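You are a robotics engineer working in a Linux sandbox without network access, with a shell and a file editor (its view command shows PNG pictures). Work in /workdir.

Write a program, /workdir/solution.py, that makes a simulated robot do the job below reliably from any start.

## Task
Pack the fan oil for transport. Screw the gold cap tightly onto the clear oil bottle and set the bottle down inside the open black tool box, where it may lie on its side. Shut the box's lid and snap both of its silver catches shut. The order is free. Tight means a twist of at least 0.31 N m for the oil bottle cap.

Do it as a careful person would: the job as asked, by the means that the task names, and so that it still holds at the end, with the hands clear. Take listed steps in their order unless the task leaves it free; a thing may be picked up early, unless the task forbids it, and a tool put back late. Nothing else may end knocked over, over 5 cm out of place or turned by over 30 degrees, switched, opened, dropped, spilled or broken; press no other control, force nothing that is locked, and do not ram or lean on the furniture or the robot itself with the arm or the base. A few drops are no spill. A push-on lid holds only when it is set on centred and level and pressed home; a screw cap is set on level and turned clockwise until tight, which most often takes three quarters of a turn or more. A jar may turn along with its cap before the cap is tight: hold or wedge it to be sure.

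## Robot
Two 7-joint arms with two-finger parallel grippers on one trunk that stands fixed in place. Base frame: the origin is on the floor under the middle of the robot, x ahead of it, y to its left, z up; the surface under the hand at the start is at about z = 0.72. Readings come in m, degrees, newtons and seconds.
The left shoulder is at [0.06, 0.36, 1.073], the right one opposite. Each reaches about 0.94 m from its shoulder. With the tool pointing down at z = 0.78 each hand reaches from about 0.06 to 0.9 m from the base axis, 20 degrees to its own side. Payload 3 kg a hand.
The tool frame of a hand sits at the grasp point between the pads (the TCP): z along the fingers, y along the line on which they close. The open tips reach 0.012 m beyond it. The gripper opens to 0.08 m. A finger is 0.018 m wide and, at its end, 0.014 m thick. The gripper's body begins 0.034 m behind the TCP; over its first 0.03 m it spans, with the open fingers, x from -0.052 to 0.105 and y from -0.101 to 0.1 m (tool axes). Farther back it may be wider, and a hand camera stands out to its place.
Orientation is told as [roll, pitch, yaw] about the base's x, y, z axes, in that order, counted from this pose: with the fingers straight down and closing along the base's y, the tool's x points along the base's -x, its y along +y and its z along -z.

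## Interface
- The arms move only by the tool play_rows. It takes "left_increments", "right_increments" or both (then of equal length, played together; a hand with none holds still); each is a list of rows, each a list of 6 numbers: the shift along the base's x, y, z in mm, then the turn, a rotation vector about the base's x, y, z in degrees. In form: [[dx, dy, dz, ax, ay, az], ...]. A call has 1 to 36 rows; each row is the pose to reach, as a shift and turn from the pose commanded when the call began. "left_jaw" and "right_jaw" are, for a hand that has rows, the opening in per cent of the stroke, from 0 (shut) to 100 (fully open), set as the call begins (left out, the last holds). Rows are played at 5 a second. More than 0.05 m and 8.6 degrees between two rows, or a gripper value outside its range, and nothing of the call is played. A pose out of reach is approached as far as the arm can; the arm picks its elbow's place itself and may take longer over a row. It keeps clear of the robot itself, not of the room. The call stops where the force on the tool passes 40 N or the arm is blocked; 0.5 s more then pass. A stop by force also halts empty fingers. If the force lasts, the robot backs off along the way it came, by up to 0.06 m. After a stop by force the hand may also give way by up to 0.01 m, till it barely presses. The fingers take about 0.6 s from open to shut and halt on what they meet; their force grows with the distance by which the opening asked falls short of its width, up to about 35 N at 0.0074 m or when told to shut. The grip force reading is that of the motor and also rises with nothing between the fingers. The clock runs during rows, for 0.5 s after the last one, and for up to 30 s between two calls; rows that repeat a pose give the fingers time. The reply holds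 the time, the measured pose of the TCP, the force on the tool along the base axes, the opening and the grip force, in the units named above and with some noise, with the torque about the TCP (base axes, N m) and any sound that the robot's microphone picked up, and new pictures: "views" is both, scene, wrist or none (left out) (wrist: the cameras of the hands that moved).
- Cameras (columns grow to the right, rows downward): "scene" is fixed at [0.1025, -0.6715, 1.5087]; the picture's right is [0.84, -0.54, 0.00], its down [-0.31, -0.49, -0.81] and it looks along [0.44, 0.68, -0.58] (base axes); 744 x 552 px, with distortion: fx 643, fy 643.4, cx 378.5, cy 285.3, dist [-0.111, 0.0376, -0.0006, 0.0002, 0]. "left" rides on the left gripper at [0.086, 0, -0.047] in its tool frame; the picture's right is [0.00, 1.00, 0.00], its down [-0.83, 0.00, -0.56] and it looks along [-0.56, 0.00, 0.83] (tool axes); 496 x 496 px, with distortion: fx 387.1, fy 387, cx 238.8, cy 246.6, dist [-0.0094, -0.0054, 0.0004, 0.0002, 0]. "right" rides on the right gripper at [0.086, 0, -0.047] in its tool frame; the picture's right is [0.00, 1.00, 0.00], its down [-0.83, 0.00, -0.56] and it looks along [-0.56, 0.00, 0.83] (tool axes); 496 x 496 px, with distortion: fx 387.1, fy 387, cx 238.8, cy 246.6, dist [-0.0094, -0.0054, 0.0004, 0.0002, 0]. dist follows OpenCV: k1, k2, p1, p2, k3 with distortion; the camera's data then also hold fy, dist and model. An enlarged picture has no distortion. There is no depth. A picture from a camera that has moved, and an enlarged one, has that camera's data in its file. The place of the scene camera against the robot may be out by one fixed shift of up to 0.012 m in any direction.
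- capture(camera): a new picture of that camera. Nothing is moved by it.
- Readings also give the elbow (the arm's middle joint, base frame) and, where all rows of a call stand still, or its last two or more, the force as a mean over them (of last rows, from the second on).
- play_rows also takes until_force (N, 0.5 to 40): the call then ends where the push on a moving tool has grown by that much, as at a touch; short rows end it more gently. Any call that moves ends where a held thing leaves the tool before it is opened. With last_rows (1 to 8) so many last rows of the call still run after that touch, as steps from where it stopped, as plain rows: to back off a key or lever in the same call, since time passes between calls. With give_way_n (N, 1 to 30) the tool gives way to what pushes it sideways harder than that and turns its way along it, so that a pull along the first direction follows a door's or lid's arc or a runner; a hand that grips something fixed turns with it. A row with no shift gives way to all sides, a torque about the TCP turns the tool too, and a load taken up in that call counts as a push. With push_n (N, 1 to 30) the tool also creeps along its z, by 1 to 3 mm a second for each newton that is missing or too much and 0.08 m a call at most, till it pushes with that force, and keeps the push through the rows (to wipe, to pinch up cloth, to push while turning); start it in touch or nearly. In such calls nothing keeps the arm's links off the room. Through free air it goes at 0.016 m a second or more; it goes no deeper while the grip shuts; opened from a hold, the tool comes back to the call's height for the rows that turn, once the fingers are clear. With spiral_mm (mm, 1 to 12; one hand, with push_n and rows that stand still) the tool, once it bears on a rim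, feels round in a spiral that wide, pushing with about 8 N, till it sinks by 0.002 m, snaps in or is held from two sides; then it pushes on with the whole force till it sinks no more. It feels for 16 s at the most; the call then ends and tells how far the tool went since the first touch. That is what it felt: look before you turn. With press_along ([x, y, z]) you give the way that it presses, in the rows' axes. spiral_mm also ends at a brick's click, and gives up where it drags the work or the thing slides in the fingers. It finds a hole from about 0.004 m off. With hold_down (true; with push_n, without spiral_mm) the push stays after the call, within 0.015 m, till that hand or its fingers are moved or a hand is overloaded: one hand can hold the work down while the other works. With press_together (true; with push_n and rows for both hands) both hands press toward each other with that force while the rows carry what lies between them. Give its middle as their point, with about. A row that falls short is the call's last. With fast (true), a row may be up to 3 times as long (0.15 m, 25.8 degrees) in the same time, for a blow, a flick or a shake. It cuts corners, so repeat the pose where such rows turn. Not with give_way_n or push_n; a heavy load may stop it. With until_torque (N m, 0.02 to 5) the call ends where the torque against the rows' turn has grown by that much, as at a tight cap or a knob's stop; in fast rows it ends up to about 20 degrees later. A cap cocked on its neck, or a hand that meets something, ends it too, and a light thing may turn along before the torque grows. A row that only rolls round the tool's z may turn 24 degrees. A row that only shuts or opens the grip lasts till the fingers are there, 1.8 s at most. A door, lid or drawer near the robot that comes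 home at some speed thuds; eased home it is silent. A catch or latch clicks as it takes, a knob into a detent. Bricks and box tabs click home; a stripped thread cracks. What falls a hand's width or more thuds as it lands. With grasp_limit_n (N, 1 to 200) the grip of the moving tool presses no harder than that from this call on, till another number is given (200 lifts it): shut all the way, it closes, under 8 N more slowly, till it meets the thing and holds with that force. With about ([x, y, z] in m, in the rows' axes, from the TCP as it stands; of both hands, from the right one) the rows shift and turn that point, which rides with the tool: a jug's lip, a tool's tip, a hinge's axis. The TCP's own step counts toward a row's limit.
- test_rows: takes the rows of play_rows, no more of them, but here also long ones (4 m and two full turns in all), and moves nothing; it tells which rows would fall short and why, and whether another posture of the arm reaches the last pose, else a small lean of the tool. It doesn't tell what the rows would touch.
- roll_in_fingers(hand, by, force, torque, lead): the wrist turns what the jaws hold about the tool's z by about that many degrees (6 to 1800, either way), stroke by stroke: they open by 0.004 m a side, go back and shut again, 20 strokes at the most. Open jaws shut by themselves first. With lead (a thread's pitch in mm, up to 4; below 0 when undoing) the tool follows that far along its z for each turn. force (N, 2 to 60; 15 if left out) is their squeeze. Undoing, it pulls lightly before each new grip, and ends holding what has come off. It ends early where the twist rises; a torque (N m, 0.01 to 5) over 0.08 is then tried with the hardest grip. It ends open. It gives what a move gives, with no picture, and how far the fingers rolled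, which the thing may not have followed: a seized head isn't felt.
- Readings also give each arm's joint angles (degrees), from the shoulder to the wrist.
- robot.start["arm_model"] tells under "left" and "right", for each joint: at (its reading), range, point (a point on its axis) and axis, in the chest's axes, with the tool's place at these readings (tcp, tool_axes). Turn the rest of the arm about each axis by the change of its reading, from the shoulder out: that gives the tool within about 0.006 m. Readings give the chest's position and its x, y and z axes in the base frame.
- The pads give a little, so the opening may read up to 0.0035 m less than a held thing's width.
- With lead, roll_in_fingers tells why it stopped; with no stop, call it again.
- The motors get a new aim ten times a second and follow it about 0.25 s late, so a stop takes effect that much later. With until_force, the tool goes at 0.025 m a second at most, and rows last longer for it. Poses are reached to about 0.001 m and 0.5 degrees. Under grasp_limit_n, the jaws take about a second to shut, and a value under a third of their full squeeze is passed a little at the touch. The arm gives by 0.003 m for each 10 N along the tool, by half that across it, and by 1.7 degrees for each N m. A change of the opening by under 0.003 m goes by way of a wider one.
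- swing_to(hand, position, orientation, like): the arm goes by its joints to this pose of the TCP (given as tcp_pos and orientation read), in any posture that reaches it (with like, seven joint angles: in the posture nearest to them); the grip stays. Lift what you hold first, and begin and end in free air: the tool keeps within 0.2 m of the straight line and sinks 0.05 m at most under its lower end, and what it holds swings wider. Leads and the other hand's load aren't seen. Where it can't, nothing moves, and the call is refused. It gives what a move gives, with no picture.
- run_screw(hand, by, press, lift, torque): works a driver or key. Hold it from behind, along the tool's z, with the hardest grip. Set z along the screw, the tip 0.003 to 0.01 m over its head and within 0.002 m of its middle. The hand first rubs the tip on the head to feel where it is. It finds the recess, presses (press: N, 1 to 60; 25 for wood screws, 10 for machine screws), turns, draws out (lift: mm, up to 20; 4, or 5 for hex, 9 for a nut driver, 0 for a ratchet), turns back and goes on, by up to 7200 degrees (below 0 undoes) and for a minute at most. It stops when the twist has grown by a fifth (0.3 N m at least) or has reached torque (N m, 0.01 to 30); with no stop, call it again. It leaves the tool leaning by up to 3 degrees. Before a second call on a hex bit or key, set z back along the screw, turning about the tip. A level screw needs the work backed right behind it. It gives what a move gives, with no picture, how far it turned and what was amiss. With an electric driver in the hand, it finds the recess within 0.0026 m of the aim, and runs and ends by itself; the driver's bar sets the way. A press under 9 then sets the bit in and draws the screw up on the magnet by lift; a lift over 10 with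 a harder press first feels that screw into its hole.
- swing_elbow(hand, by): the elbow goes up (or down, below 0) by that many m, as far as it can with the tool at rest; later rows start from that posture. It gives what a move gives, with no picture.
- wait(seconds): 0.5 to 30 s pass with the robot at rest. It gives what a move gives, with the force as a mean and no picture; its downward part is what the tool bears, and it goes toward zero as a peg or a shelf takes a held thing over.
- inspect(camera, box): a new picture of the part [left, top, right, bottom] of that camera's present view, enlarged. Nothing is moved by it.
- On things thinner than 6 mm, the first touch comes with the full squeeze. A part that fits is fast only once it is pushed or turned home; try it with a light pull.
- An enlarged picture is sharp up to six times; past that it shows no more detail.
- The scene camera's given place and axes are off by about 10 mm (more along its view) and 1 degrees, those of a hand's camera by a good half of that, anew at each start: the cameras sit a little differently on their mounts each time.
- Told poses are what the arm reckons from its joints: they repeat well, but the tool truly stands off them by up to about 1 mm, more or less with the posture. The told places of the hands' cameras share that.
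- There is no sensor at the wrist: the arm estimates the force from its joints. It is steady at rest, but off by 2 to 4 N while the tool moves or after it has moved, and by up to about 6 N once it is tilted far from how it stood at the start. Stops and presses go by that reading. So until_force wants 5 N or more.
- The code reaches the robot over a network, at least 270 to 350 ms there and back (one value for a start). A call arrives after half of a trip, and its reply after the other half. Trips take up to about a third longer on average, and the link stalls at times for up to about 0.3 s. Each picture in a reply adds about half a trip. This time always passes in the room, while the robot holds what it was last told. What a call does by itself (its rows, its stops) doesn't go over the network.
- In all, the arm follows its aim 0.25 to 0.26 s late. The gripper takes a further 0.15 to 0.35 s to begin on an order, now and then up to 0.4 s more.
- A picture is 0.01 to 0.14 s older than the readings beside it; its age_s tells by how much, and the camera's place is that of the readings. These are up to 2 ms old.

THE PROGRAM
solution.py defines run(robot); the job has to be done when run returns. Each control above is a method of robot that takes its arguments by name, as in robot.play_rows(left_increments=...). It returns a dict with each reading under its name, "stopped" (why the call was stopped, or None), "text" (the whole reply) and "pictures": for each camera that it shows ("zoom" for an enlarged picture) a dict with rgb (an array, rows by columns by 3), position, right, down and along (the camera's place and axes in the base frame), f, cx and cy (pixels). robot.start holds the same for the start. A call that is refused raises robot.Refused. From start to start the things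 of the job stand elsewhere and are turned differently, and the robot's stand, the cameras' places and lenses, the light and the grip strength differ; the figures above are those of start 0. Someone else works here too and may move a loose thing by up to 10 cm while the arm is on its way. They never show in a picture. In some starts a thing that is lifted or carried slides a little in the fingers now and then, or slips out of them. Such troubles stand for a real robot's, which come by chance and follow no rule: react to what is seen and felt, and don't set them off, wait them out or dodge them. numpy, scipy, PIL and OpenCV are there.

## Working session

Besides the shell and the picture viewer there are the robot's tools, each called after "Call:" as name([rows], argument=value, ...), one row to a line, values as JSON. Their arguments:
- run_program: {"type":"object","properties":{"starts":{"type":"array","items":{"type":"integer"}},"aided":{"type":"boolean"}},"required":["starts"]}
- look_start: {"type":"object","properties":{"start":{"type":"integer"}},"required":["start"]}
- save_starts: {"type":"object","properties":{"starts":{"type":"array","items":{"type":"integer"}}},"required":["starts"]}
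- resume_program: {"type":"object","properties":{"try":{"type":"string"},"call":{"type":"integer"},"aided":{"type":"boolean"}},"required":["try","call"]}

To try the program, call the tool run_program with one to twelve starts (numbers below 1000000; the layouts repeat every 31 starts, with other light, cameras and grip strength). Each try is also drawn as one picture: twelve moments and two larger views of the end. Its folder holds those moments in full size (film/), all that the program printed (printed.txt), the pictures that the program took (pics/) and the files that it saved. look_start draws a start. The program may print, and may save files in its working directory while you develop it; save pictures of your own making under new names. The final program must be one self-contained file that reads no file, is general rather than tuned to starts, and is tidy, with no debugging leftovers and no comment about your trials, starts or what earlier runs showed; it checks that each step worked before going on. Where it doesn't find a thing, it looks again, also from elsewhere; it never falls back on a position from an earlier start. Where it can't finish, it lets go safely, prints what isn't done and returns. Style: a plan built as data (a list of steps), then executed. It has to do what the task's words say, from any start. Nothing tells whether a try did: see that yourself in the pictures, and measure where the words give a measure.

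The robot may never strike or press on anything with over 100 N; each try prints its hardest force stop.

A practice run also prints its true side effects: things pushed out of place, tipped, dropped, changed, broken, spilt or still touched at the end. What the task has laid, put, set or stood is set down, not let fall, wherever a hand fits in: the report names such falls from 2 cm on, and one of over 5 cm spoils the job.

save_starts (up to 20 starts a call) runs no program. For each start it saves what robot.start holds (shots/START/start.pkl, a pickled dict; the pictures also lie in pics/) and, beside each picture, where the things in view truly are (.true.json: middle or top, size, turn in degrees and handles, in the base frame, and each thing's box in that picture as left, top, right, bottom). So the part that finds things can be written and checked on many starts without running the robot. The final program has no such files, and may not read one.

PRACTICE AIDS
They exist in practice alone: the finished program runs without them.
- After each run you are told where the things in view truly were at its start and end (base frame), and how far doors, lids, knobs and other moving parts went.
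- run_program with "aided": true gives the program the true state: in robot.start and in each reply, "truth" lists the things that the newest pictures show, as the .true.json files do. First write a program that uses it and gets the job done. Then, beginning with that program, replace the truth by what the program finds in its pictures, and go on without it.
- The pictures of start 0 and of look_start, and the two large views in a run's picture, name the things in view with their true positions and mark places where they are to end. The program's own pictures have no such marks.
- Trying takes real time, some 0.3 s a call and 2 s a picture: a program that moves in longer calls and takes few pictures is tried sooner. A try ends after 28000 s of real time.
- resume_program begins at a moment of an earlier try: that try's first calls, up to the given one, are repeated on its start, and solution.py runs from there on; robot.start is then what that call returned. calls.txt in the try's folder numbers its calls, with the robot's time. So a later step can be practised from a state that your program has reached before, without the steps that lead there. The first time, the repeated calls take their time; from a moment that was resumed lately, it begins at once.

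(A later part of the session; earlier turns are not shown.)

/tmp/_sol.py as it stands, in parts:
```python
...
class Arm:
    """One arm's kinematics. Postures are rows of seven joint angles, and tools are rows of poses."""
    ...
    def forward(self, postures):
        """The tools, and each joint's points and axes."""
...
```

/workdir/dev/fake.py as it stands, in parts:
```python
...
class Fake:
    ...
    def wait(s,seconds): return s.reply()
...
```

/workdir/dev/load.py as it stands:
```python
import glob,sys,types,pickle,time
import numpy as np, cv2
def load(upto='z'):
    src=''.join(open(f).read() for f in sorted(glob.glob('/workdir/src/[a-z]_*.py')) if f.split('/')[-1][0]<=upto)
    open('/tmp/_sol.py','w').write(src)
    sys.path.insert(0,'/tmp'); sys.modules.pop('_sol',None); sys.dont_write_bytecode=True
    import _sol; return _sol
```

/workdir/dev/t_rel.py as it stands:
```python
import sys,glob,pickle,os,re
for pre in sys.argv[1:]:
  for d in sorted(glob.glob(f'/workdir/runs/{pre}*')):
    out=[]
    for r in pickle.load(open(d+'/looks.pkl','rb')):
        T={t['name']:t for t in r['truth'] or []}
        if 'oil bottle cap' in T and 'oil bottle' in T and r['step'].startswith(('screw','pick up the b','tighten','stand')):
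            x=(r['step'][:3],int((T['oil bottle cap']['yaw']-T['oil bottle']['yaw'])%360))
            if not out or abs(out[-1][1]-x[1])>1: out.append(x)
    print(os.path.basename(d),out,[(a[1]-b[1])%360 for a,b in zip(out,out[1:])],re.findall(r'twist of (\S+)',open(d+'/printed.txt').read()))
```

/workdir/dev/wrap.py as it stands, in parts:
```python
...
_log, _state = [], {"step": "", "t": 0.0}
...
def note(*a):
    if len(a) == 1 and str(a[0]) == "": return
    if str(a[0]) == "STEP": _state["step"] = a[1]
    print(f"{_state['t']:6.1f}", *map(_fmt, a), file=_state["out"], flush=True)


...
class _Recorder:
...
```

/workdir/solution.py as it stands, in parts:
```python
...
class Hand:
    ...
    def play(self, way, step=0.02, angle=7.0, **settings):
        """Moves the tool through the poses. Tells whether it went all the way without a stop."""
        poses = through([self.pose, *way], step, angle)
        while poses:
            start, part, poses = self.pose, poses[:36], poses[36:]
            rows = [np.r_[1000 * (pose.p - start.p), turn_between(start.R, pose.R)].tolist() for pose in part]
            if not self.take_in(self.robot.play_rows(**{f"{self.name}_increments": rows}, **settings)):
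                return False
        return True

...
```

Call:
run_program(starts=[548621,483270,214419,235364,200916,79233,88413,864961,209496,714450,575145])

```text
start 548621: the program ran to its end; ended at 368 s after 176 calls; force stops 0; side effects: none; picture: runs/036_start548621/film.png
truly, at the start (base frame, m): oil bottle middle [0.543, 0.184, 0.786], turned -179.0 degrees; tool box top [0.628, -0.354, 0.724], turned -115.0 degrees; tool box lid middle [0.786, -0.429, 0.938], turned to 105.0 degrees (shut 0.0, open 105.0); right tool box catch middle [0.464, -0.4, 0.828], turned to 60.1 degrees (shut 0.0, open 100.0); left tool box catch middle [0.56, -0.198, 0.828], turned to 60.1 degrees (shut 0.0, open 100.0)
truly, at the end (base frame, m): oil bottle middle [0.681, -0.363, 0.79], turned 2.0 degrees; tool box lid middle [0.626, -0.353, 0.887], turned to -0.0 degrees (shut 0.0, open 105.0); right tool box catch middle [0.477, -0.406, 0.843], turned to -0.0 degrees (shut 0.0, open 100.0); left tool box catch middle [0.573, -0.204, 0.843], turned to 0.1 degrees (shut 0.0, open 100.0)
truly, parts that move: tool box lid turns from 0 (shut) to 105 (open) degrees: 105 at the start, -0 to 105 on the way, -0 at the end; right tool box catch turns from 0 (shut) to 100 (open) degrees: 60.1 at the start, -0 to 60.3 on the way, -0 at the end; left tool box catch turns from 0 (shut) to 100 (open) degrees: 60.1 at the start, 0.1 to 60.3 on the way, 0.1 at the end; left table drawer slides from 0 (shut) to 300 (open) mm: 0 at the start, 0 to 0 on the way, 0 at the end; rim ring clip turns from 0 (shut) to 80 (open) degrees: 80 at the start, 80 to 80 on the way, 80 at the end
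The cap took a twist of 0.50 N m.
The oil is packed.

start 483270: the program ran to its end; ended at 380 s after 176 calls; force stops 0; side effects: none; picture: runs/036_start483270/film.png
truly, at the start (base frame, m): oil bottle middle [0.502, 0.245, 0.786], turned -143.0 degrees; tool box top [0.609, -0.225, 0.724], turned -83.0 degrees; tool box lid middle [0.782, -0.203, 0.938], turned to 105.0 degrees (shut 0.0, open 105.0); right tool box catch middle [0.496, -0.352, 0.828], turned to 60.1 degrees (shut 0.0, open 100.0); left tool box catch middle [0.468, -0.13, 0.828], turned to 60.1 degrees (shut 0.0, open 100.0)
truly, at the end (base frame, m): oil bottle middle [0.594, -0.116, 0.79], turned 100.0 degrees; tool box lid middle [0.607, -0.225, 0.887], turned to -0.0 degrees (shut 0.0, open 105.0); right tool box catch middle [0.51, -0.35, 0.843], turned to 0.1 degrees (shut 0.0, open 100.0); left tool box catch middle [0.482, -0.128, 0.843], turned to 0.0 degrees (shut 0.0, open 100.0)
truly, parts that move: tool box lid turns from 0 (shut) to 105 (open) degrees: 105 at the start, -0 to 105 on the way, -0 at the end; right tool box catch turns from 0 (shut) to 100 (open) degrees: 60.1 at the start, 0.1 to 60.3 on the way, 0.1 at the end; left tool box catch turns from 0 (shut) to 100 (open) degrees: 60.1 at the start, 0 to 60.3 on the way, 0 at the end; left table drawer slides from 0 (shut) to 300 (open) mm: 0 at the start, 0 to 0 on the way, 0 at the end; rim ring clip turns from 0 (shut) to 80 (open) degrees: 80 at the start, 80 to 80 on the way, 80 at the end; right table drawer slides from 0 (shut) to 300 (open) mm: 0 at the start, 0 to 0 on the way, 0 at the end
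The cap took a twist of 0.61 N m.
The oil is packed.

start 214419: the program ran to its end; ended at 362 s after 179 calls; force stops 0; side effects: none; picture: runs/036_start214419/film.png
truly, at the start (base frame, m): oil bottle middle [0.624, 0.084, 0.786], turned 24.0 degrees; tool box top [0.592, -0.224, 0.724], turned 144.0 degrees; tool box lid middle [0.488, -0.364, 0.938], turned to 105.0 degrees (shut 0.0, open 105.0); right tool box catch middle [0.578, -0.054, 0.828], turned to 60.1 degrees (shut 0.0, open 100.0); left tool box catch middle [0.758, -0.188, 0.828], turned to 60.1 degrees (shut 0.0, open 100.0)
truly, at the end (base frame, m): oil bottle middle [0.66, -0.198, 0.79], turned -27.0 degrees; tool box lid middle [0.593, -0.222, 0.887], turned to -0.0 degrees (shut 0.0, open 105.0); right tool box catch middle [0.57, -0.065, 0.843], turned to 0.1 degrees (shut 0.0, open 100.0); left tool box catch middle [0.75, -0.199, 0.843], turned to 0.1 degrees (shut 0.0, open 100.0)
truly, parts that move: tool box lid turns from 0 (shut) to 105 (open) degrees: 105 at the start, -0 to 105 on the way, -0 at the end; right tool box catch turns from 0 (shut) to 100 (open) degrees: 60.1 at the start, 0.1 to 60.3 on the way, 0.1 at the end; left tool box catch turns from 0 (shut) to 100 (open) degrees: 60.1 at the start, 0.1 to 60.3 on the way, 0.1 at the end; left table drawer slides from 0 (shut) to 300 (open) mm: 0 at the start, 0 to 0 on the way, 0 at the end; rim ring clip turns from 0 (shut) to 80 (open) degrees: 80 at the start, 80 to 80 on the way, 80 at the end
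The cap took a twist of 0.47 N m.
The oil is packed.

start 235364: the program ran to its end; ended at 377 s after 172 calls; force stops 0; side effects: none; picture: runs/036_start235364/film.png
truly, at the start (base frame, m): oil bottle middle [0.455, 0.194, 0.786], turned 174.0 degrees; tool box top [0.566, -0.095, 0.724], turned 175.0 degrees; tool box lid middle [0.55, -0.269, 0.938], turned to 105.0 degrees (shut 0.0, open 105.0); right tool box catch middle [0.467, 0.043, 0.828], turned to 60.1 degrees (shut 0.0, open 100.0); left tool box catch middle [0.69, 0.022, 0.828], turned to 60.1 degrees (shut 0.0, open 100.0)
truly, at the end (base frame, m): oil bottle middle [0.607, -0.04, 0.79], turned 86.0 degrees; tool box lid middle [0.566, -0.093, 0.887], turned to -0.0 degrees (shut 0.0, open 105.0); right tool box catch middle [0.465, 0.029, 0.843], turned to 0.0 degrees (shut 0.0, open 100.0); left tool box catch middle [0.688, 0.008, 0.843], turned to 0.1 degrees (shut 0.0, open 100.0)
truly, parts that move: tool box lid turns from 0 (shut) to 105 (open) degrees: 105 at the start, -0 to 105 on the way, -0 at the end; right tool box catch turns from 0 (shut) to 100 (open) degrees: 60.1 at the start, 0 to 60.3 on the way, 0 at the end; left tool box catch turns from 0 (shut) to 100 (open) degrees: 60.1 at the start, 0.1 to 60.3 on the way, 0.1 at the end; left table drawer slides from 0 (shut) to 300 (open) mm: 0 at the start, 0 to 0 on the way, 0 at the end; rim ring clip turns from 0 (shut) to 80 (open) degrees: 80 at the start, 80 to 80 on the way, 80 at the end
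The cap took a twist of 0.54 N m.
The oil is packed.

start 200916: the program ran to its end; ended at 411 s after 203 calls; force stops 0; side effects: none; picture: runs/036_start200916/film.png
truly, at the start (base frame, m): oil bottle middle [0.511, 0.268, 0.786], turned 66.0 degrees; tool box top [0.642, -0.246, 0.724], turned -94.0 degrees; tool box lid middle [0.816, -0.257, 0.938], turned to 105.0 degrees (shut 0.0, open 105.0); right tool box catch middle [0.507, -0.349, 0.828], turned to 60.1 degrees (shut 0.0, open 100.0); left tool box catch middle [0.521, -0.126, 0.828], turned to 60.1 degrees (shut 0.0, open 100.0)
truly, at the end (base frame, m): oil bottle middle [0.653, -0.132, 0.79], turned -24.0 degrees; tool box lid middle [0.64, -0.246, 0.887], turned to -0.0 degrees (shut 0.0, open 105.0); right tool box catch middle [0.521, -0.351, 0.843], turned to 0.1 degrees (shut 0.0, open 100.0); left tool box catch middle [0.535, -0.127, 0.843], turned to 0.1 degrees (shut 0.0, open 100.0)
truly, parts that move: tool box lid turns from 0 (shut) to 105 (open) degrees: 105 at the start, -0 to 105 on the way, -0 at the end; right tool box catch turns from 0 (shut) to 100 (open) degrees: 60.1 at the start, 0.1 to 60.3 on the way, 0.1 at the end; left tool box catch turns from 0 (shut) to 100 (open) degrees: 60.1 at the start, 0.1 to 60.3 on the way, 0.1 at the end; left table drawer slides from 0 (shut) to 300 (open) mm: 0 at the start, 0 to 0 on the way, 0 at the end; right table drawer slides from 0 (shut) to 300 (open) mm: 0 at the start, 0 to 0 on the way, 0 at the end; rim ring clip turns from 0 (shut) to 80 (open) degrees: 80 at the start, 80 to 80 on the way, 80 at the end
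The cap took a twist of 0.44 N m.
The oil is packed.

start 79233: the program ran to its end; ended at 359 s after 178 calls; force stops 0; side effects: none; picture: runs/036_start79233/film.png
truly, at the start (base frame, m): oil bottle middle [0.474, -0.088, 0.786], turned -130.0 degrees; tool box top [0.564, -0.328, 0.724], turned 171.0 degrees; tool box lid middle [0.537, -0.501, 0.938], turned to 105.0 degrees (shut 0.0, open 105.0); right tool box catch middle [0.473, -0.185, 0.828], turned to 60.1 degrees (shut 0.0, open 100.0); left tool box catch middle [0.694, -0.218, 0.828], turned to 60.1 degrees (shut 0.0, open 100.0); tape measure middle [0.476, -0.371, 0.757], turned -9.0 degrees; tool box middle [0.564, -0.327, 0.781], turned 171.0 degrees
truly, at the end (base frame, m): oil bottle middle [0.605, -0.277, 0.79], turned 139.0 degrees; tool box lid middle [0.564, -0.326, 0.887], turned to -0.0 degrees (shut 0.0, open 105.0); right tool box catch middle [0.471, -0.198, 0.843], turned to 0.1 degrees (shut 0.0, open 100.0); left tool box catch middle [0.692, -0.232, 0.843], turned to 0.1 degrees (shut 0.0, open 100.0)
truly, parts that move: tool box lid turns from 0 (shut) to 105 (open) degrees: 105 at the start, -0 to 105 on the way, -0 at the end; right tool box catch turns from 0 (shut) to 100 (open) degrees: 60.1 at the start, 0.1 to 60.3 on the way, 0.1 at the end; left tool box catch turns from 0 (shut) to 100 (open) degrees: 60.1 at the start, 0.1 to 60.3 on the way, 0.1 at the end; left table drawer slides from 0 (shut) to 300 (open) mm: 0 at the start, 0 to 0 on the way, 0 at the end; rim ring clip turns from 0 (shut) to 80 (open) degrees: 80 at the start, 80 to 80 on the way, 80 at the end; right table drawer slides from 0 (shut) to 300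 (open) mm: 0 at the start, 0 to 0 on the way, 0 at the end
The cap took a twist of 0.53 N m.
The oil is packed.

start 88413: the program ran to its end; ended at 435 s after 223 calls; force stops 0; side effects: none; picture: runs/036_start88413/film.png
truly, at the start (base frame, m): oil bottle middle [0.512, 0.01, 0.786], turned 0.0 degrees; tool box top [0.636, -0.328, 0.724], turned -58.0 degrees; tool box lid middle [0.784, -0.236, 0.938], turned to 105.0 degrees (shut 0.0, open 105.0); right tool box catch middle [0.586, -0.491, 0.828], turned to 60.1 degrees (shut 0.0, open 100.0); left tool box catch middle [0.468, -0.3, 0.828], turned to 60.1 degrees (shut 0.0, open 100.0)
truly, at the end (base frame, m): oil bottle middle [0.58, -0.234, 0.79], turned -59.0 degrees; tool box lid middle [0.634, -0.329, 0.887], turned to -0.0 degrees (shut 0.0, open 105.0); right tool box catch middle [0.598, -0.483, 0.843], turned to 0.1 degrees (shut 0.0, open 100.0); left tool box catch middle [0.48, -0.292, 0.843], turned to 0.1 degrees (shut 0.0, open 100.0)
truly, parts that move: tool box lid turns from 0 (shut) to 105 (open) degrees: 105 at the start, -0 to 105 on the way, -0 at the end; right tool box catch turns from 0 (shut) to 100 (open) degrees: 60.1 at the start, 0.1 to 60.3 on the way, 0.1 at the end; left tool box catch turns from 0 (shut) to 100 (open) degrees: 60.1 at the start, 0.1 to 60.3 on the way, 0.1 at the end; left table drawer slides from 0 (shut) to 300 (open) mm: 0 at the start, 0 to 0 on the way, 0 at the end; rim ring clip turns from 0 (shut) to 80 (open) degrees: 80 at the start, 80 to 80 on the way, 80 at the end; right table drawer slides from 0 (shut) to 300 (open) mm: 0 at the start, 0 to 0 on the way, 0 at the end
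The cap took a twist of 0.48 N m.
The oil is packed.

start 864961: the program ran to its end; ended at 401 s after 196 calls; force stops 0; side effects: none; picture: runs/036_start864961/film.png
truly, at the start (base frame, m): oil bottle middle [0.626, 0.211, 0.786], turned -171.0 degrees; tool box top [0.655, -0.278, 0.724], turned -103.0 degrees; tool box lid middle [0.825, -0.317, 0.938], turned to 105.0 degrees (shut 0.0, open 105.0); right tool box catch middle [0.505, -0.359, 0.828], turned to 60.1 degrees (shut 0.0, open 100.0); left tool box catch middle [0.555, -0.141, 0.828], turned to 60.1 degrees (shut 0.0, open 100.0)
truly, at the end (base frame, m): oil bottle middle [0.701, -0.287, 0.79], turned 19.0 degrees; tool box lid middle [0.653, -0.278, 0.887], turned to -0.0 degrees (shut 0.0, open 105.0); right tool box catch middle [0.519, -0.362, 0.843], turned to 0.1 degrees (shut 0.0, open 100.0); left tool box catch middle [0.568, -0.144, 0.843], turned to 0.1 degrees (shut 0.0, open 100.0)
truly, parts that move: tool box lid turns from 0 (shut) to 105 (open) degrees: 105 at the start, -0 to 105 on the way, -0 at the end; right tool box catch turns from 0 (shut) to 100 (open) degrees: 60.1 at the start, 0.1 to 60.3 on the way, 0.1 at the end; left tool box catch turns from 0 (shut) to 100 (open) degrees: 60.1 at the start, 0.1 to 60.3 on the way, 0.1 at the end; left table drawer slides from 0 (shut) to 300 (open) mm: 0 at the start, 0 to 0 on the way, 0 at the end; rim ring clip turns from 0 (shut) to 80 (open) degrees: 80 at the start, 80 to 80 on the way, 80 at the end; right table drawer slides from 0 (shut) to 300 (open) mm: 0 at the start, 0 to 0 on the way, 0 at the end
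The cap took a twist of 0.50 N m.
The oil is packed.

start 209496: the program ran to its end; ended at 478 s after 262 calls; force stops 0; side effects: none; picture: runs/036_start209496/film.png
truly, at the start (base frame, m): oil bottle middle [0.545, 0.034, 0.786], turned -116.0 degrees; tool box top [0.605, -0.313, 0.724], turned -107.0 degrees; tool box lid middle [0.772, -0.363, 0.938], turned to 105.0 degrees (shut 0.0, open 105.0); right tool box catch middle [0.45, -0.383, 0.828], turned to 60.1 degrees (shut 0.0, open 100.0); left tool box catch middle [0.514, -0.169, 0.828], turned to 60.1 degrees (shut 0.0, open 100.0); tape measure middle [0.635, -0.406, 0.757], turned 73.0 degrees
truly, at the end (base frame, m): oil bottle middle [0.558, -0.261, 0.79], turned -136.0 degrees; tool box lid middle [0.603, -0.312, 0.887], turned to -0.0 degrees (shut 0.0, open 105.0); right tool box catch middle [0.464, -0.388, 0.843], turned to 0.0 degrees (shut 0.0, open 100.0); left tool box catch middle [0.528, -0.173, 0.843], turned to 0.1 degrees (shut 0.0, open 100.0)
truly, parts that move: tool box lid turns from 0 (shut) to 105 (open) degrees: 105 at the start, -0 to 105 on the way, -0 at the end; right tool box catch turns from 0 (shut) to 100 (open) degrees: 60.1 at the start, 0 to 60.3 on the way, 0 at the end; left tool box catch turns from 0 (shut) to 100 (open) degrees: 60.1 at the start, 0.1 to 60.3 on the way, 0.1 at the end; left table drawer slides from 0 (shut) to 300 (open) mm: 0 at the start, 0 to 0 on the way, 0 at the end; rim ring clip turns from 0 (shut) to 80 (open) degrees: 80 at the start, 80 to 80 on the way, 80 at the end; right table drawer slides from 0 (shut) to 300 (open) mm: 0 at the start, 0 to 0 on the way, 0 at the end
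The cap took a twist of 0.50 N m.
The oil is packed.

start 714450: the program ran to its end; ended at 377 s after 172 calls; force stops 0; side effects: none; picture: runs/036_start714450/film.png
truly, at the start (base frame, m): oil bottle middle [0.615, 0.101, 0.786], turned 82.0 degrees; tool box top [0.621, -0.263, 0.724], turned -77.0 degrees; tool box lid middle [0.791, -0.223, 0.938], turned to 105.0 degrees (shut 0.0, open 105.0); right tool box catch middle [0.522, -0.401, 0.828], turned to 60.1 degrees (shut 0.0, open 100.0); left tool box catch middle [0.471, -0.183, 0.828], turned to 60.1 degrees (shut 0.0, open 100.0)
truly, at the end (base frame, m): oil bottle middle [0.557, -0.244, 0.79], turned -24.0 degrees; tool box lid middle [0.619, -0.263, 0.887], turned to -0.0 degrees (shut 0.0, open 105.0); right tool box catch middle [0.535, -0.398, 0.843], turned to 0.0 degrees (shut 0.0, open 100.0); left tool box catch middle [0.485, -0.179, 0.843], turned to 0.1 degrees (shut 0.0, open 100.0)
truly, parts that move: tool box lid turns from 0 (shut) to 105 (open) degrees: 105 at the start, -0 to 105 on the way, -0 at the end; right tool box catch turns from 0 (shut) to 100 (open) degrees: 60.1 at the start, 0 to 60.3 on the way, 0 at the end; left tool box catch turns from 0 (shut) to 100 (open) degrees: 60.1 at the start, 0.1 to 60.3 on the way, 0.1 at the end; left table drawer slides from 0 (shut) to 300 (open) mm: 0 at the start, 0 to 0 on the way, 0 at the end; rim ring clip turns from 0 (shut) to 80 (open) degrees: 80 at the start, 80 to 80 on the way, 80 at the end; right table drawer slides from 0 (shut) to 300 (open) mm: 0 at the start, 0 to 0 on the way, 0 at the end
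The cap took a twist of 0.48 N m.
The oil is packed.

start 575145: the program ran to its end; ended at 456 s after 213 calls; force stops 0; side effects: none; picture: runs/036_start575145/film.png
truly, at the start (base frame, m): oil bottle middle [0.585, 0.072, 0.786], turned 58.0 degrees; tool box top [0.483, -0.215, 0.724], turned 97.0 degrees; tool box lid middle [0.31, -0.237, 0.938], turned to 105.0 degrees (shut 0.0, open 105.0); right tool box catch middle [0.596, -0.088, 0.828], turned to 60.1 degrees (shut 0.0, open 100.0); left tool box catch middle [0.624, -0.31, 0.828], turned to 60.1 degrees (shut 0.0, open 100.0)
truly, at the end (base frame, m): oil bottle middle [0.546, -0.242, 0.79], turned 120.0 degrees; tool box top [0.483, -0.216, 0.724], turned 97.0 degrees; tool box lid middle [0.485, -0.215, 0.887], turned to -0.0 degrees (shut 0.0, open 105.0); right tool box catch middle [0.582, -0.091, 0.843], turned to 0.0 degrees (shut 0.0, open 100.0); left tool box catch middle [0.609, -0.313, 0.843], turned to 0.0 degrees (shut 0.0, open 100.0)
truly, parts that move: tool box lid turns from 0 (shut) to 105 (open) degrees: 105 at the start, -0 to 105 on the way, -0 at the end; right tool box catch turns from 0 (shut) to 100 (open) degrees: 60.1 at the start, 0 to 60.3 on the way, 0 at the end; left tool box catch turns from 0 (shut) to 100 (open) degrees: 60.1 at the start, 0 to 60.3 on the way, 0 at the end; left table drawer slides from 0 (shut) to 300 (open) mm: 0 at the start, 0 to 0 on the way, 0 at the end; rim ring clip turns from 0 (shut) to 80 (open) degrees: 80 at the start, 80 to 80 on the way, 80 at the end
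The cap took a twist of 0.54 N m.
Couldn't stand the bottle in the box: the right hand fell short (out of reach)
The oil is packed.
```

```bash
cd /workdir; cp solution.py /tmp/final_036.py; sed -n 108,150p runs/036_start575145/calls.txt | tr '\n' ';' | sed 's/play_rows/p/g'; ls runs/036_start575145/pics | grep png | tr '\n' ' '
```

```text
108 206.2 s p;109 207.9 s p;110 209.5 s p;111 211.2 s p;112 212.8 s p;113 214.5 s p;114 216.1 s p;115 217.8 s p;116 219.0 s p;117 220.9 s p;118 222.9 s p;119 225.7 s swing_to;120 228.4 s swing_to;121 234.9 s p;122 235.9 s p;123 237.0 s p;124 244.2 s p;125 248.6 s p;126 250.0 s p;127 251.1 s p;128 252.7 s p;129 254.4 s p;130 256.9 s swing_to;131 259.3 s swing_to;132 259.6 s capture;133 263.1 s swing_to;134 263.5 s capture;135 265.9 s swing_to;136 268.0 s swing_to;137 268.3 s capture;138 270.6 s swing_to;139 272.6 s swing_to;140 272.9 s capture;141 275.2 s swing_to;142 277.4 s swing_to;143 277.7 s capture;144 279.7 s swing_to;145 280.1 s capture;146 283.7 s swing_to;147 284.0 s capture;148 286.4 s swing_to;149 288.6 s swing_to;150 288.9 s capture;000_left.png 000_right.png 000_scene.png 007_left.png 010_left.png 013_left.png 016_left.png 020_left.png 024_right.png 027_right.png 030_right.png 033_right.png 037_right.png 042_left.png 045_left.png 050_left.png 053_left.png 065_left.png 068_left.png 078_left.png 080_left.png 104_right.png 107_right.png 120_right.png 163_left.png 165_left.png 168_left.png 171_left.png 175_left.png 177_right.png 179_right.png 182_right.png 186_right.png 188_right.png 194_right.png 196_right.png 213_right.png 216_right.png 219_right.png 231_right.png 233_right.png 248_right.png 250_right.png 
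```

View /workdir/runs/036_start575145/film.png

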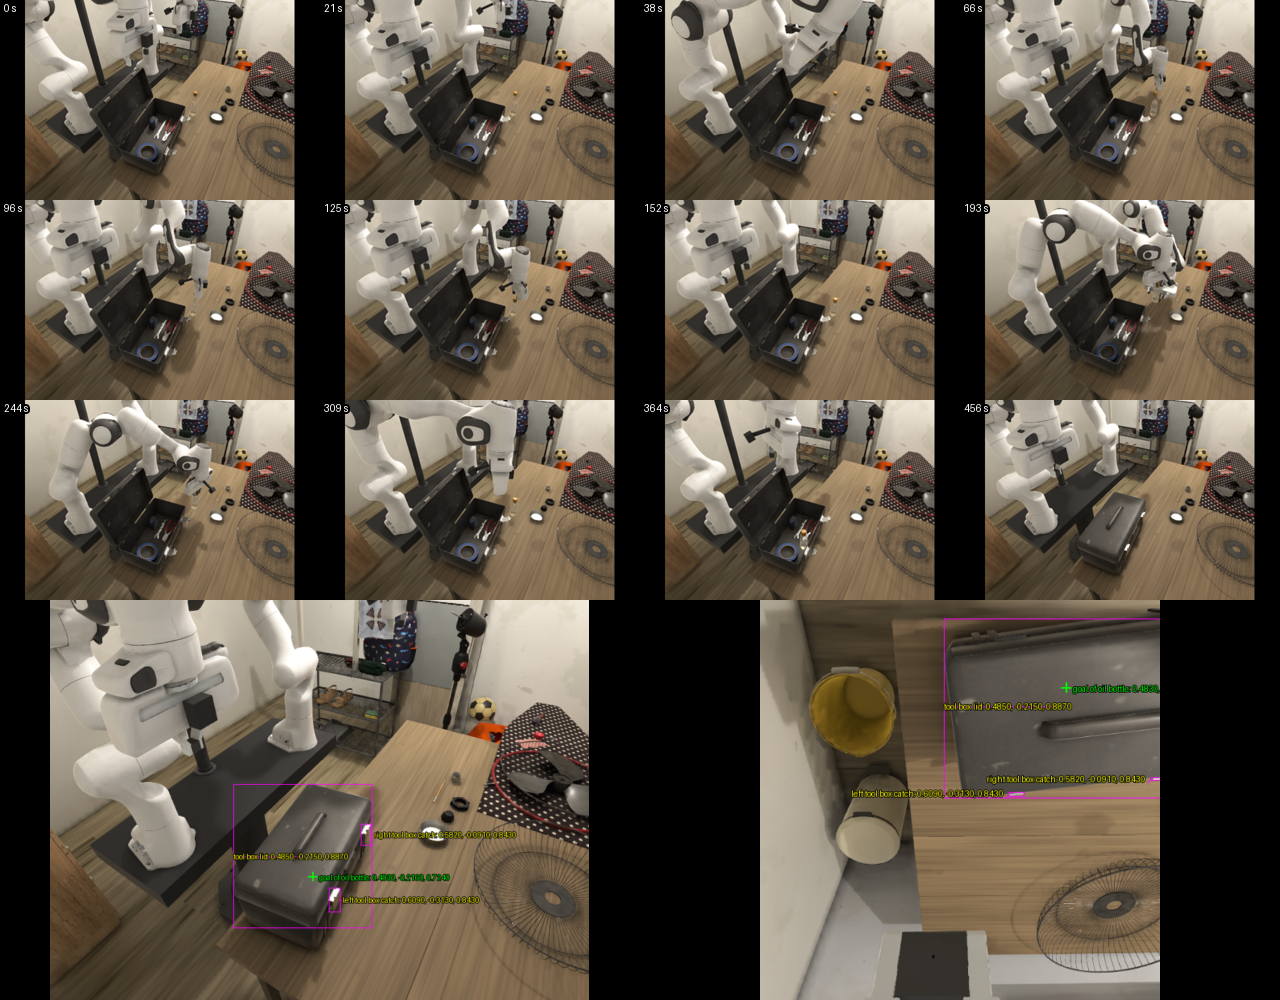

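```bash
cd /workdir; cat > solution.py <<'EOF'
def run(robot):
    print("\n".join(l for l in robot.start["text"].splitlines() if not l.startswith(("left","chest"))))
    print("\n".join(l for l in robot.wait(seconds=1)["text"].splitlines() if l.startswith("right")))
EOF
```

```text
(no output)
```

Call:
resume_program(try="036_start575145", call=121)

```text
start 575145: the program ran to its end; ended at 237 s after 1 calls; force stops 0; side effects: oil bottle is still touched; oil bottle/cap is still touched; picture: runs/037_start575145/film.png
truly, at the start (base frame, m): oil bottle middle [0.585, 0.072, 0.786], turned 58.0 degrees; tool box top [0.483, -0.215, 0.724], turned 97.0 degrees; tool box lid middle [0.31, -0.237, 0.938], turned to 105.0 degrees (shut 0.0, open 105.0); right tool box catch middle [0.596, -0.088, 0.828], turned to 60.1 degrees (shut 0.0, open 100.0); left tool box catch middle [0.624, -0.31, 0.828], turned to 60.1 degrees (shut 0.0, open 100.0)
truly, at the end (base frame, m): oil bottle middle [0.546, -0.243, 0.928], turned -60.0 degrees; tool box top [0.483, -0.215, 0.724], turned 97.0 degrees; tool box lid middle [0.31, -0.237, 0.938], turned to 105.0 degrees (shut 0.0, open 105.0); right tool box catch middle [0.596, -0.088, 0.828], turned to 60.1 degrees (shut 0.0, open 100.0); left tool box catch middle [0.624, -0.31, 0.828], turned to 60.1 degrees (shut 0.0, open 100.0); oil bottle cap middle [0.546, -0.243, 0.986], turned -4.0 degrees; tool box middle [0.484, -0.215, 0.781], turned 97.0 degrees; masking tape middle [0.497, -0.324, 0.736], turned -83.0 degrees; tape measure middle [0.418, -0.143, 0.757], turned -83.0 degrees; pliers middle [0.51, -0.132, 0.732], turned -83.0 degrees; spanner middle [0.468, -0.136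, 0.728], turned -83.0 degrees
truly, parts that move: tool box lid turns from 0 (shut) to 105 (open) degrees: 105 at the start, 105 to 105 on the way, 105 at the end; right tool box catch turns from 0 (shut) to 100 (open) degrees: 60.1 at the start, 60.1 to 60.1 on the way, 60.1 at the end; left tool box catch turns from 0 (shut) to 100 (open) degrees: 60.1 at the start, 60.1 to 60.1 on the way, 60.1 at the end; rim ring clip turns from 0 (shut) to 80 (open) degrees: 80 at the start, 80 to 80 on the way, 80 at the end
time: 234.9
right_tcp_pos: [0.5469, -0.243, 0.9829]
right_orientation: [0.4, 0.7, 30.3]
right_ft_force: [0.5, -1.9, -0.5]
right_ft_torque: [0.18, 0.05, -0.12]
right_width: 0.0244
right_grasp_force: 37.0
right_joint angles: [41.0, -1.2, -27.5, 133.6, -0.5, 48.1, -16.4]
right_elbow: [0.1349, -0.3451, 1.3901]
right joints allow a turn about the tool's z of: [130.0, -190.0]
right_tcp_pos: [0.5469, -0.2428, 0.9828]
right_orientation: [0.4, 0.7, 30.3]
right_ft_force: [0.3, -1.5, -0.6]
right_mean force: [0.3, -1.46, -0.62]
right_ft_torque: [0.13, 0.03, -0.1]
right_width: 0.0244
right_grasp_force: 36.8
right_joint angles: [41.0, -1.1, -27.5, 133.6, -0.4, 48.1, -16.5]
right_elbow: [0.1359, -0.3451, 1.39]
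```

```bash
cd /workdir/dev; python3 - <<'EOF'
from load import *; S=load('f')
np.set_printoptions(precision=4,suppress=True,linewidth=200)
st=pickle.load(open('/workdir/shots/2/start.pkl','rb'))
print(st['arm_model']['right']['range'])
a=S.Arm(st,'right'); t,p,ax=a.forward(np.array([[41.0,-1.2,-27.5,133.6,-0.5,48.1,-16.4]])); print(t.p); print(p[:,0])
EOF
grep -h -A3 "STEP stand the bottle in" ../runs/035_start859818/out.txt | cut -c1-150; grep -h "carried" ../runs/03[245]*/out.txt | grep -oE "\[.*\]" | tr -d '[]' | awk '{a=$3<0?-$3:$3; print a}' | sort -n | tail -5
```

```text
[[-164.0, 164.0], [-99.0, 99.0], [-164.0, 164.0], [6.0, 174.0], [-164.0, 164.0], [-33.0, 179.0], [-209.0, 119.0]]
[[ 0.5473 -0.243   0.9836]]
[[ 0.0601 -0.36    1.0728]
 [ 0.0601 -0.36    1.0728]
 [ 0.055  -0.3643  1.3888]
 [ 0.1353 -0.3451  1.3902]
 [ 0.4642 -0.2641  1.1915]
 [ 0.4642 -0.2641  1.1915]
 [ 0.5484 -0.243   1.0836]]
 285.4 STEP stand the bottle in the box
 285.4 carry 12 [0.806,0.995,0.3154,0]
 288.6   ! 163 row 9 (right hand): the held thing left the tool; the commanded  
 288.6 TROUBLE the right hand lost what it held 
--
 368.6 STEP stand the bottle in the box
 368.6 carry 12 [0.9376,0.997,0.3169,0]
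 375.7 carried [ 2.  0. -2.  0. -0. -0. -0.]
 375.7   look 35 call 208 r [ 0.5473 -0.2404  0.9968] 0.0241 
46
46
46
51
92
```

```bash
cd /workdir; cat > dev/hook_force.py <<'EOF'
_get = _Recorder.__getattr__
def _g(self, name):
    f = _get(self, name)
    def call(**k):
        r = f(**k)
        if _state["step"].startswith(("tighten", "stand the")) and name != "capture":
            h = "left" if "left_increments" in k or k.get("hand") == "left" else "right"
            note("F", self.n, h[0], np.round(k.get(h + "_increments", [[0]])[-1], 1), "R", r["right_tcp_pos"], r["right_ft_force"], "L", r["left_tcp_pos"], r["left_ft_force"])
        return r
    return call
_Recorder.__getattr__ = _g
EOF
cat src/[a-z]_*.py | grep -v '^ *note(.*look()' > solution.py; cat dev/wrap.py dev/hook_force.py >> solution.py
```

```text
(no output)
```

Call:
run_program(starts=[575145,483270], aided=true)

```text
start 575145: the program ran to its end; ended at 461 s after 224 calls; force stops 0; side effects: none; picture: runs/038_start575145/film.png
truly, at the start (base frame, m): oil bottle middle [0.585, 0.072, 0.786], turned 58.0 degrees; tool box top [0.483, -0.215, 0.724], turned 97.0 degrees; tool box lid middle [0.31, -0.237, 0.938], turned to 105.0 degrees (shut 0.0, open 105.0); right tool box catch middle [0.596, -0.088, 0.828], turned to 60.1 degrees (shut 0.0, open 100.0); left tool box catch middle [0.624, -0.31, 0.828], turned to 60.1 degrees (shut 0.0, open 100.0)
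truly, at the end (base frame, m): oil bottle middle [0.549, -0.241, 0.79], turned 47.0 degrees; tool box top [0.483, -0.216, 0.724], turned 97.0 degrees; tool box lid middle [0.485, -0.215, 0.887], turned to -0.0 degrees (shut 0.0, open 105.0); right tool box catch middle [0.582, -0.091, 0.843], turned to 0.0 degrees (shut 0.0, open 100.0); left tool box catch middle [0.61, -0.313, 0.843], turned to 0.0 degrees (shut 0.0, open 100.0)
truly, parts that move: tool box lid turns from 0 (shut) to 105 (open) degrees: 105 at the start, -0 to 105 on the way, -0 at the end; right tool box catch turns from 0 (shut) to 100 (open) degrees: 60.1 at the start, 0 to 60.3 on the way, 0 at the end; left tool box catch turns from 0 (shut) to 100 (open) degrees: 60.1 at the start, 0 to 60.3 on the way, 0 at the end; left table drawer slides from 0 (shut) to 300 (open) mm: 0 at the start, 0 to 0 on the way, 0 at the end; rim ring clip turns from 0 (shut) to 80 (open) degrees: 80 at the start, 80 to 80 on the way, 80 at the end
The cap took a twist of 0.57 N m.
Couldn't stand the bottle in the box: the right hand fell short (out of reach)
The oil is packed.

start 483270: the program ran to its end; ended at 406 s after 202 calls; force stops 0; side effects: none; picture: runs/038_start483270/film.png
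truly, at the start (base frame, m): oil bottle middle [0.502, 0.245, 0.786], turned -143.0 degrees; tool box top [0.609, -0.225, 0.724], turned -83.0 degrees; tool box lid middle [0.782, -0.203, 0.938], turned to 105.0 degrees (shut 0.0, open 105.0); right tool box catch middle [0.496, -0.352, 0.828], turned to 60.1 degrees (shut 0.0, open 100.0); left tool box catch middle [0.468, -0.13, 0.828], turned to 60.1 degrees (shut 0.0, open 100.0)
truly, at the end (base frame, m): oil bottle middle [0.599, -0.111, 0.79], turned 109.0 degrees; tool box lid middle [0.607, -0.225, 0.887], turned to -0.0 degrees (shut 0.0, open 105.0); right tool box catch middle [0.51, -0.35, 0.843], turned to 0.0 degrees (shut 0.0, open 100.0); left tool box catch middle [0.482, -0.128, 0.843], turned to 0.0 degrees (shut 0.0, open 100.0)
truly, parts that move: tool box lid turns from 0 (shut) to 105 (open) degrees: 105 at the start, -0 to 105 on the way, -0 at the end; right tool box catch turns from 0 (shut) to 100 (open) degrees: 60.1 at the start, 0 to 60.3 on the way, 0 at the end; left tool box catch turns from 0 (shut) to 100 (open) degrees: 60.1 at the start, 0 to 60.3 on the way, 0 at the end; left table drawer slides from 0 (shut) to 300 (open) mm: 0 at the start, 0 to 0 on the way, 0 at the end; rim ring clip turns from 0 (shut) to 80 (open) degrees: 80 at the start, 80 to 80 on the way, 80 at the end; right table drawer slides from 0 (shut) to 300 (open) mm: 0 at the start, 0 to 0 on the way, 0 at the end
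The cap took a twist of 0.56 N m.
The oil is packed.
```

```bash
cd /workdir/runs; for r in 038_start575145 038_start483270; do grep -E " F |TROUBLE|twists|carry" $r/out.txt | sed -E 's/ +/ /g' | cut -c1-170 | awk 'NR>2 && NR<36'; echo; done
```

```text
 189.9 carry 21 [0.08912,0.9052,1.388e-17,0]
 193.8 F 104 r [ 0. 0. 108.1 -0.5 0.2 -15. ] R [0.5883,0.0703,0.9531] [0.9,0.7,-0.4] L [0.4203,0.4198,1.25] [0,-1.4,-0.8]
 194.9 F 105 r [ 0.4 0.2 -0.1 0.1 -0. -0.2] R [0.5894,0.0707,0.9526] [0,0.3,0.5] L [0.4201,0.4197,1.25] [0.3,-1.2,-0.5]
 196.5 F 107 r [-0.7 -0.2 7.4 0. -0.1 0.3] R [0.5885,0.0703,0.9601] [1.1,-0.6,0.1] L [0.4201,0.4197,1.25] [0.5,-0.8,-0.3]
 198.2 F 108 l [0. 0. 0. 0. 0. 0.] R [0.5885,0.0704,0.9603] [1.1,-0.7,0.2] L [0.4201,0.4197,1.25] [0.3,-1,-0.5]
 200.5 F 109 l [0] R [0.5886,0.0703,0.9602] [1.2,-0.6,0.6] L [0.4944,0.3147,1.127] [1.8,0,-2.6]
 202.7 F 110 l [0] R [0.5885,0.0703,0.9603] [0.5,-0.8,1.3] L [0.5479,0.2293,1.018] [0.8,1.5,-3]
 204.9 F 111 l [0] R [0.5885,0.0702,0.9603] [0.7,-1.2,1.3] L [0.5889,0.1798,0.8902] [-0.8,2.5,-5.1]
 206.9 F 112 l [ -0.2 -109.3 -0.2 0. 0. 0.1] R [0.5885,0.0704,0.9603] [0.5,-1.3,1.2] L [0.589,0.0711,0.8895] [-1.1,3.5,-3.3]
 209.0 F 113 l [0. 0. 0. 0. 0. 0.] R [0.5887,0.0703,0.9604] [1.7,-1.2,1.7] L [0.5881,0.0706,0.8898] [-1.9,1.9,-3.7]
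 210.6 F 114 r [0. 0. 0. 0. 0. 0.] R [0.5887,0.0704,0.9604] [0.7,-1.4,1.8] L [0.5883,0.0707,0.8898] [-0.6,2,-4.3]
 211.7 F 115 r [ 0. 0.1 -7.4 0. 0.1 -0.2] R [0.5886,0.0702,0.9528] [0.5,-0.7,1.4] L [0.5883,0.0706,0.8898] [-0.6,2.1,-4.8]
 213.3 F 116 r [0. 0. 0. 0. 0. 0.] R [0.5882,0.0712,0.9552] [-0.9,-2.2,5.3] L [0.5884,0.0712,0.8888] [1.3,3.8,-4.5]
 215.0 F 117 r [ 0.5 -0.7 -2.2 0. 0.1 -0.1] R [0.5885,0.0711,0.9544] [-2.5,-1.9,8.9] L [0.5887,0.0713,0.8879] [1.4,3.8,-6.7]
 216.6 F 118 r [ 0.2 -0.6 -1.4 0.1 0.1 -6.2] R [0.5882,0.0708,0.9536] [-2.7,-1.4,9.2] L [0.5882,0.0711,0.8874] [3.2,3.8,-7.9]
 218.3 F 119 r [ 0.5 -0.3 -0.6 -0.1 -0. -6.3] R [0.5884,0.0705,0.9535] [-1.8,-0.4,10.6] L [0.5881,0.071,0.8872] [3.7,3.2,-7.8]
 219.9 F 120 r [ 0.3 0. -0.5 -0.1 0.1 -6.6] R [0.5892,0.0703,0.9532] [-1.6,-1.7,10.4] L [0.5881,0.0715,0.8866] [3.5,3.6,-8.5]
 221.5 F 121 r [-0.5 0.2 -0.2 0.1 -0.2 -5.8] R [0.5894,0.0702,0.9534] [-2.2,-2.2,10.5] L [0.5881,0.0718,0.8866] [3.1,4.7,-7.9]
 223.2 F 122 r [-0.7 0.3 -0.4 0.1 -0.1 -6. ] R [0.589,0.0696,0.9536] [-2.1,-2.6,12.4] L [0.5879,0.0717,0.8866] [1.9,4.3,-9.5]
 224.8 F 123 r [-0.3 0.9 -0.6 0. 0.1 -5.8] R [0.5892,0.0706,0.9536] [-2,-5,13] L [0.5881,0.0724,0.8863] [1.9,6.6,-10.5]
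 226.5 F 124 r [-0.5 -0.1 -0.6 -0.2 0. -6. ] R [0.5889,0.0703,0.9535] [-1.1,-3.1,13.2] L [0.588,0.0718,0.8863] [1.5,5,-10.5]
 228.2 F 125 r [-0.2 0.2 -0.5 -0.1 -0. -6.3] R [0.5887,0.0709,0.9536] [-0.8,-2.8,14.3] L [0.588,0.0716,0.8868] [1.2,5,-12]
 228.2 twists [0. 0.46 0.57 0.58 0.52 0.56 0.64 0.82 0.8 ]
 229.4 F 126 r [ 0. -0.4 -0.6 0. 0. 2. ] R [0.5891,0.0703,0.954] [0.4,-1.2,15.2] L [0.5883,0.0713,0.8877] [0.3,4.8,-13]
 231.1 F 127 l [0. 0. 0. 0. 0. 0.] R [0.5874,0.0698,0.9452] [1.9,-0.7,-0.6] L [0.5887,0.0708,0.89] [-0.3,2.7,-3.3]
 233.1 F 128 l [ 0. 109.7 0. -0.1 -0. 0. ] R [0.5874,0.0699,0.9451] [1.8,-0.7,-0.3] L [0.5885,0.1806,0.8896] [-0.9,1.1,-4.2]
 235.9 F 129 l [0] R [0.5873,0.07,0.9452] [1.6,-1.4,-0.9] L [0.5227,0.2696,1.072] [2.2,-1,-3.2]
 238.7 F 130 l [0] R [0.5873,0.07,0.9451] [1.9,-0.6,-0.4] L [0.4197,0.4197,1.25] [0.3,-0.9,-0.8]
 238.7 carry 12 [0.818,0.995,0.3167,0]
 244.5 F 131 r [ -40.1 -314.1 43. 0. 0.1 -73.2] R [0.5473,-0.2435,0.9879] [0,0.6,0.7] L [0.42,0.4196,1.25] [0.8,-1.8,-0.4]
 244.5 TROUBLE the right hand fell short (out of reach) 
 246.6 carry 9 [1.074,0.9951,0.3165,0]
 338.8 carry 12 [1.003,0.997,0.3126,0]

 213.2 carry 21 [0.9397,0.905,0.09899,0]
 218.9 F 121 r [ 70. -70. 107.6 0. 0.1 -30. ] R [0.5722,0.1747,0.9528] [1.2,0.3,-0.4] L [0.4197,0.4199,1.25] [-1.5,0,0.1]
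 220.0 F 122 r [ 0. 0.4 0.2 0.1 -0.1 0. ] R [0.5721,0.1748,0.9523] [1,-1.4,-0.1] L [0.4198,0.42,1.25] [-1.3,-0.3,0.3]
 222.2 F 124 l [0. 0. 0. 0. 0. 0.] R [0.572,0.1748,0.9525] [-0.1,-1.3,0.6] L [0.4197,0.42,1.25] [-1.5,-0.7,0]
 224.4 F 125 l [0] R [0.5722,0.1749,0.9525] [2,0.7,-0.2] L [0.4831,0.3539,1.125] [-0.1,-0.4,2.2]
 226.6 F 126 l [0] R [0.5723,0.1749,0.9524] [3.7,-0.9,2.1] L [0.532,0.3031,1.013] [1.2,-1.4,1.9]
 228.8 F 127 l [0] R [0.5719,0.1747,0.9526] [0.1,-2.9,1.1] L [0.5717,0.2854,0.8902] [2.8,-1,0.9]
 230.8 F 128 l [ 0.5 -110.3 -0.2 0. -0. -0.1] R [0.572,0.1748,0.9523] [2.1,-2.5,-0.2] L [0.5724,0.1749,0.8897] [1.9,0,0.3]
 232.7 F 129 l [0. 0. 0. 0. 0. 0.] R [0.5723,0.1748,0.9526] [3,-2.6,0.7] L [0.5721,0.1746,0.8898] [1.9,-0.6,0.2]
 234.4 F 130 r [ 0.1 0.3 0.7 -0.3 0.3 -0. ] R [0.5726,0.1755,0.9529] [4.4,-0.5,-2.1] L [0.572,0.1751,0.8904] [2,-0.6,2.7]
 236.1 F 131 r [-0.4 -0.4 0.1 0. 0. -6. ] R [0.5726,0.1752,0.9529] [3.4,-1.7,-1.9] L [0.5721,0.1749,0.8904] [2.1,0.1,3.9]
 237.7 F 132 r [-0.4 -0.1 0.1 -0.1 -0. -6.1] R [0.572,0.1753,0.9533] [5,-1.4,-2.1] L [0.5716,0.1748,0.8906] [0.2,-0.1,4.6]
 239.4 F 133 r [ 0.2 -0.2 -0.3 0.1 -0.1 -6.6] R [0.5718,0.1748,0.953] [4.7,0.4,0.3] L [0.5719,0.1741,0.8906] [1,-1.4,3.4]
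 241.1 F 134 r [ 0.4 0.3 0. -0.1 -0.1 -5.9] R [0.5722,0.1753,0.9531] [1.8,-0.9,-0.7] L [0.5722,0.1745,0.8907] [1.2,-1.7,3.4]
 242.7 F 135 r [ 0. -0.2 -0.1 -0.1 -0.3 -6.2] R [0.5722,0.1755,0.953] [2.7,-0.8,-3.3] L [0.5723,0.1746,0.8907] [1.5,-1.1,3.4]
 244.4 F 136 r [ 0. -0.4 0. -0. 0.1 -6.4] R [0.5723,0.1752,0.9529] [2.2,-0.9,-3.5] L [0.5719,0.1749,0.8903] [1.4,-0.4,3.7]
 246.0 F 137 r [-0.1 -0.1 0.1 0. 0. -6.2] R [0.5721,0.1748,0.9531] [4.1,0.3,-2.9] L [0.572,0.174,0.8905] [1.5,-2.4,2.9]
 247.7 F 138 r [ 0.1 0.3 -0.1 -0.1 -0. -5.6] R [0.5727,0.175,0.953] [3.1,-2,-0.8] L [0.5721,0.1749,0.8903] [2.4,-0.2,2.7]
 249.4 F 139 r [-0.5 0.1 0. 0.1 -0.1 -5.9] R [0.5719,0.1752,0.9528] [2.4,-2.2,0.6] L [0.5721,0.1739,0.8902] [1.3,-2.8,1.5]
 251.1 F 140 r [ 0.3 -0.1 0.2 -0. 0.1 -5.8] R [0.5718,0.1754,0.9531] [2.1,0.4,-1] L [0.572,0.1735,0.8905] [2.2,-2.8,2]
 252.8 F 141 r [ 0.4 -0.3 -0.1 0. 0.1 -6.5] R [0.5726,0.1751,0.9532] [1.2,-1,-2.2] L [0.5725,0.1744,0.8903] [3.5,-1.8,2]
 252.8 twists [0. 0.22 0.22 0.44 0.5 0.51 0.76 0.59 0.56 0.32 0.74 0.7 ]
 254.1 F 142 r [-0.4 0. -0.2 -0. 0. 2. ] R [0.5723,0.1748,0.953] [0.7,0.6,-0.5] L [0.5722,0.174,0.8902] [1.6,-3,2.2]
 256.2 F 143 l [0. 0. 0. 0. 0. 0.] R [0.572,0.174,0.9535] [1.1,-2.2,0.9] L [0.5726,0.1748,0.8902] [2,-1,1.3]
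 258.2 F 144 l [ -0.4 110.3 -0.2 -0.1 -0.2 0.1] R [0.5719,0.174,0.9533] [1.6,-0.7,0] L [0.5717,0.2856,0.8893] [3.4,-1.1,0.9]
 260.4 F 145 l [0] R [0.5719,0.1742,0.9531] [0.9,-1.3,0] L [0.5315,0.3045,1.012] [1.1,-0.8,-0.3]
 262.6 F 146 l [0] R [0.5718,0.1742,0.9532] [2.8,-0.3,1.8] L [0.4834,0.3552,1.124] [0,-0.6,-0.6]
 264.8 F 147 l [0] R [0.5718,0.1742,0.9532] [0.6,-0.9,0.6] L [0.4196,0.4199,1.25] [-1.3,0.2,-1.4]
 264.8 carry 15 [0.7464,0.9051,0.1477,0.14]
 271.8 F 148 r [ 24.9 -286.6 44. 0.3 -0.1 -40. ] R [0.5968,-0.1122,0.9971] [1.6,-0.5,0.2] L [0.4196,0.4204,1.25] [-1.4,1.7,-0.4]
 279.9 F 149 r [ 0.4 0.4 -140.6 -0.1 -0. -0. ] R [0.5973,-0.1117,0.8563] [2,-1.4,1.7] L [0.4195,0.4202,1.25] [-0.4,0.6,0.3]
 281.5 F 150 r [ -0.1 -0.1 -19.3 -0.1 -0.1 0. ] R [0.5979,-0.1119,0.8493] [3.5,-0.9,1.3] L [0.4196,0.4202,1.25] [-0.5,0.3,0.3]
 282.8 F 151 r [ -0.7 0.1 -12.3 -0.1 -0.1 0. ] R [0.5978,-0.1118,0.8493] [2.8,-0.3,0.2] L [0.4196,0.4202,1.25] [-0.7,0,0.1]
```

```bash
cd /workdir/dev; grep -B1 "shows" ../runs/038_start575145/out.txt | cut -c1-170; python3 t_rel.py 038; grep -h "shows" ../runs/0{26,32,34,35}*/out.txt | tr -d '[]' | awk '{printf "%.1f\n", -1000*$NF}' | sort -n | tr '\n' ' '
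```

```text
 194.9   look 20 call 106 r [0.5894 0.0707 0.9526] 0.024 bottle[0.589, 0.07, 0.894]y5.0t0 le cap[0.589, 0.07, 0.953]y80.0t0 tlid=105.0  rtch=60.1  ltch=60.1
 194.9 shows bottle 0.6174 [ 0.0035  0.0012 -0.007 ]
038_start483270 [('scr', 188), ('pic', 305), ('sta', 279)] [243, 26] ['0.56']
038_start575145 [('scr', 317), ('pic', 74), ('pic', 53)] [243, 21] ['0.57']
-4.3 -3.4 -3.4 -2.6 -2.4 -2.2 -2.1 -1.9 -1.8 -1.8 -1.7 -1.2 -1.2 -1.1 -0.8 -0.7 -0.3 -0.3 -0.3 -0.2 -0.1 -0.0 -0.0 0.3 0.3 0.4 0.6 0.7 0.7 0.7 0.9 0.9 0.9 1.0 1.1 1.3 1.6 1.6 1.6 1.9 2.0 2.4 20.4 
```

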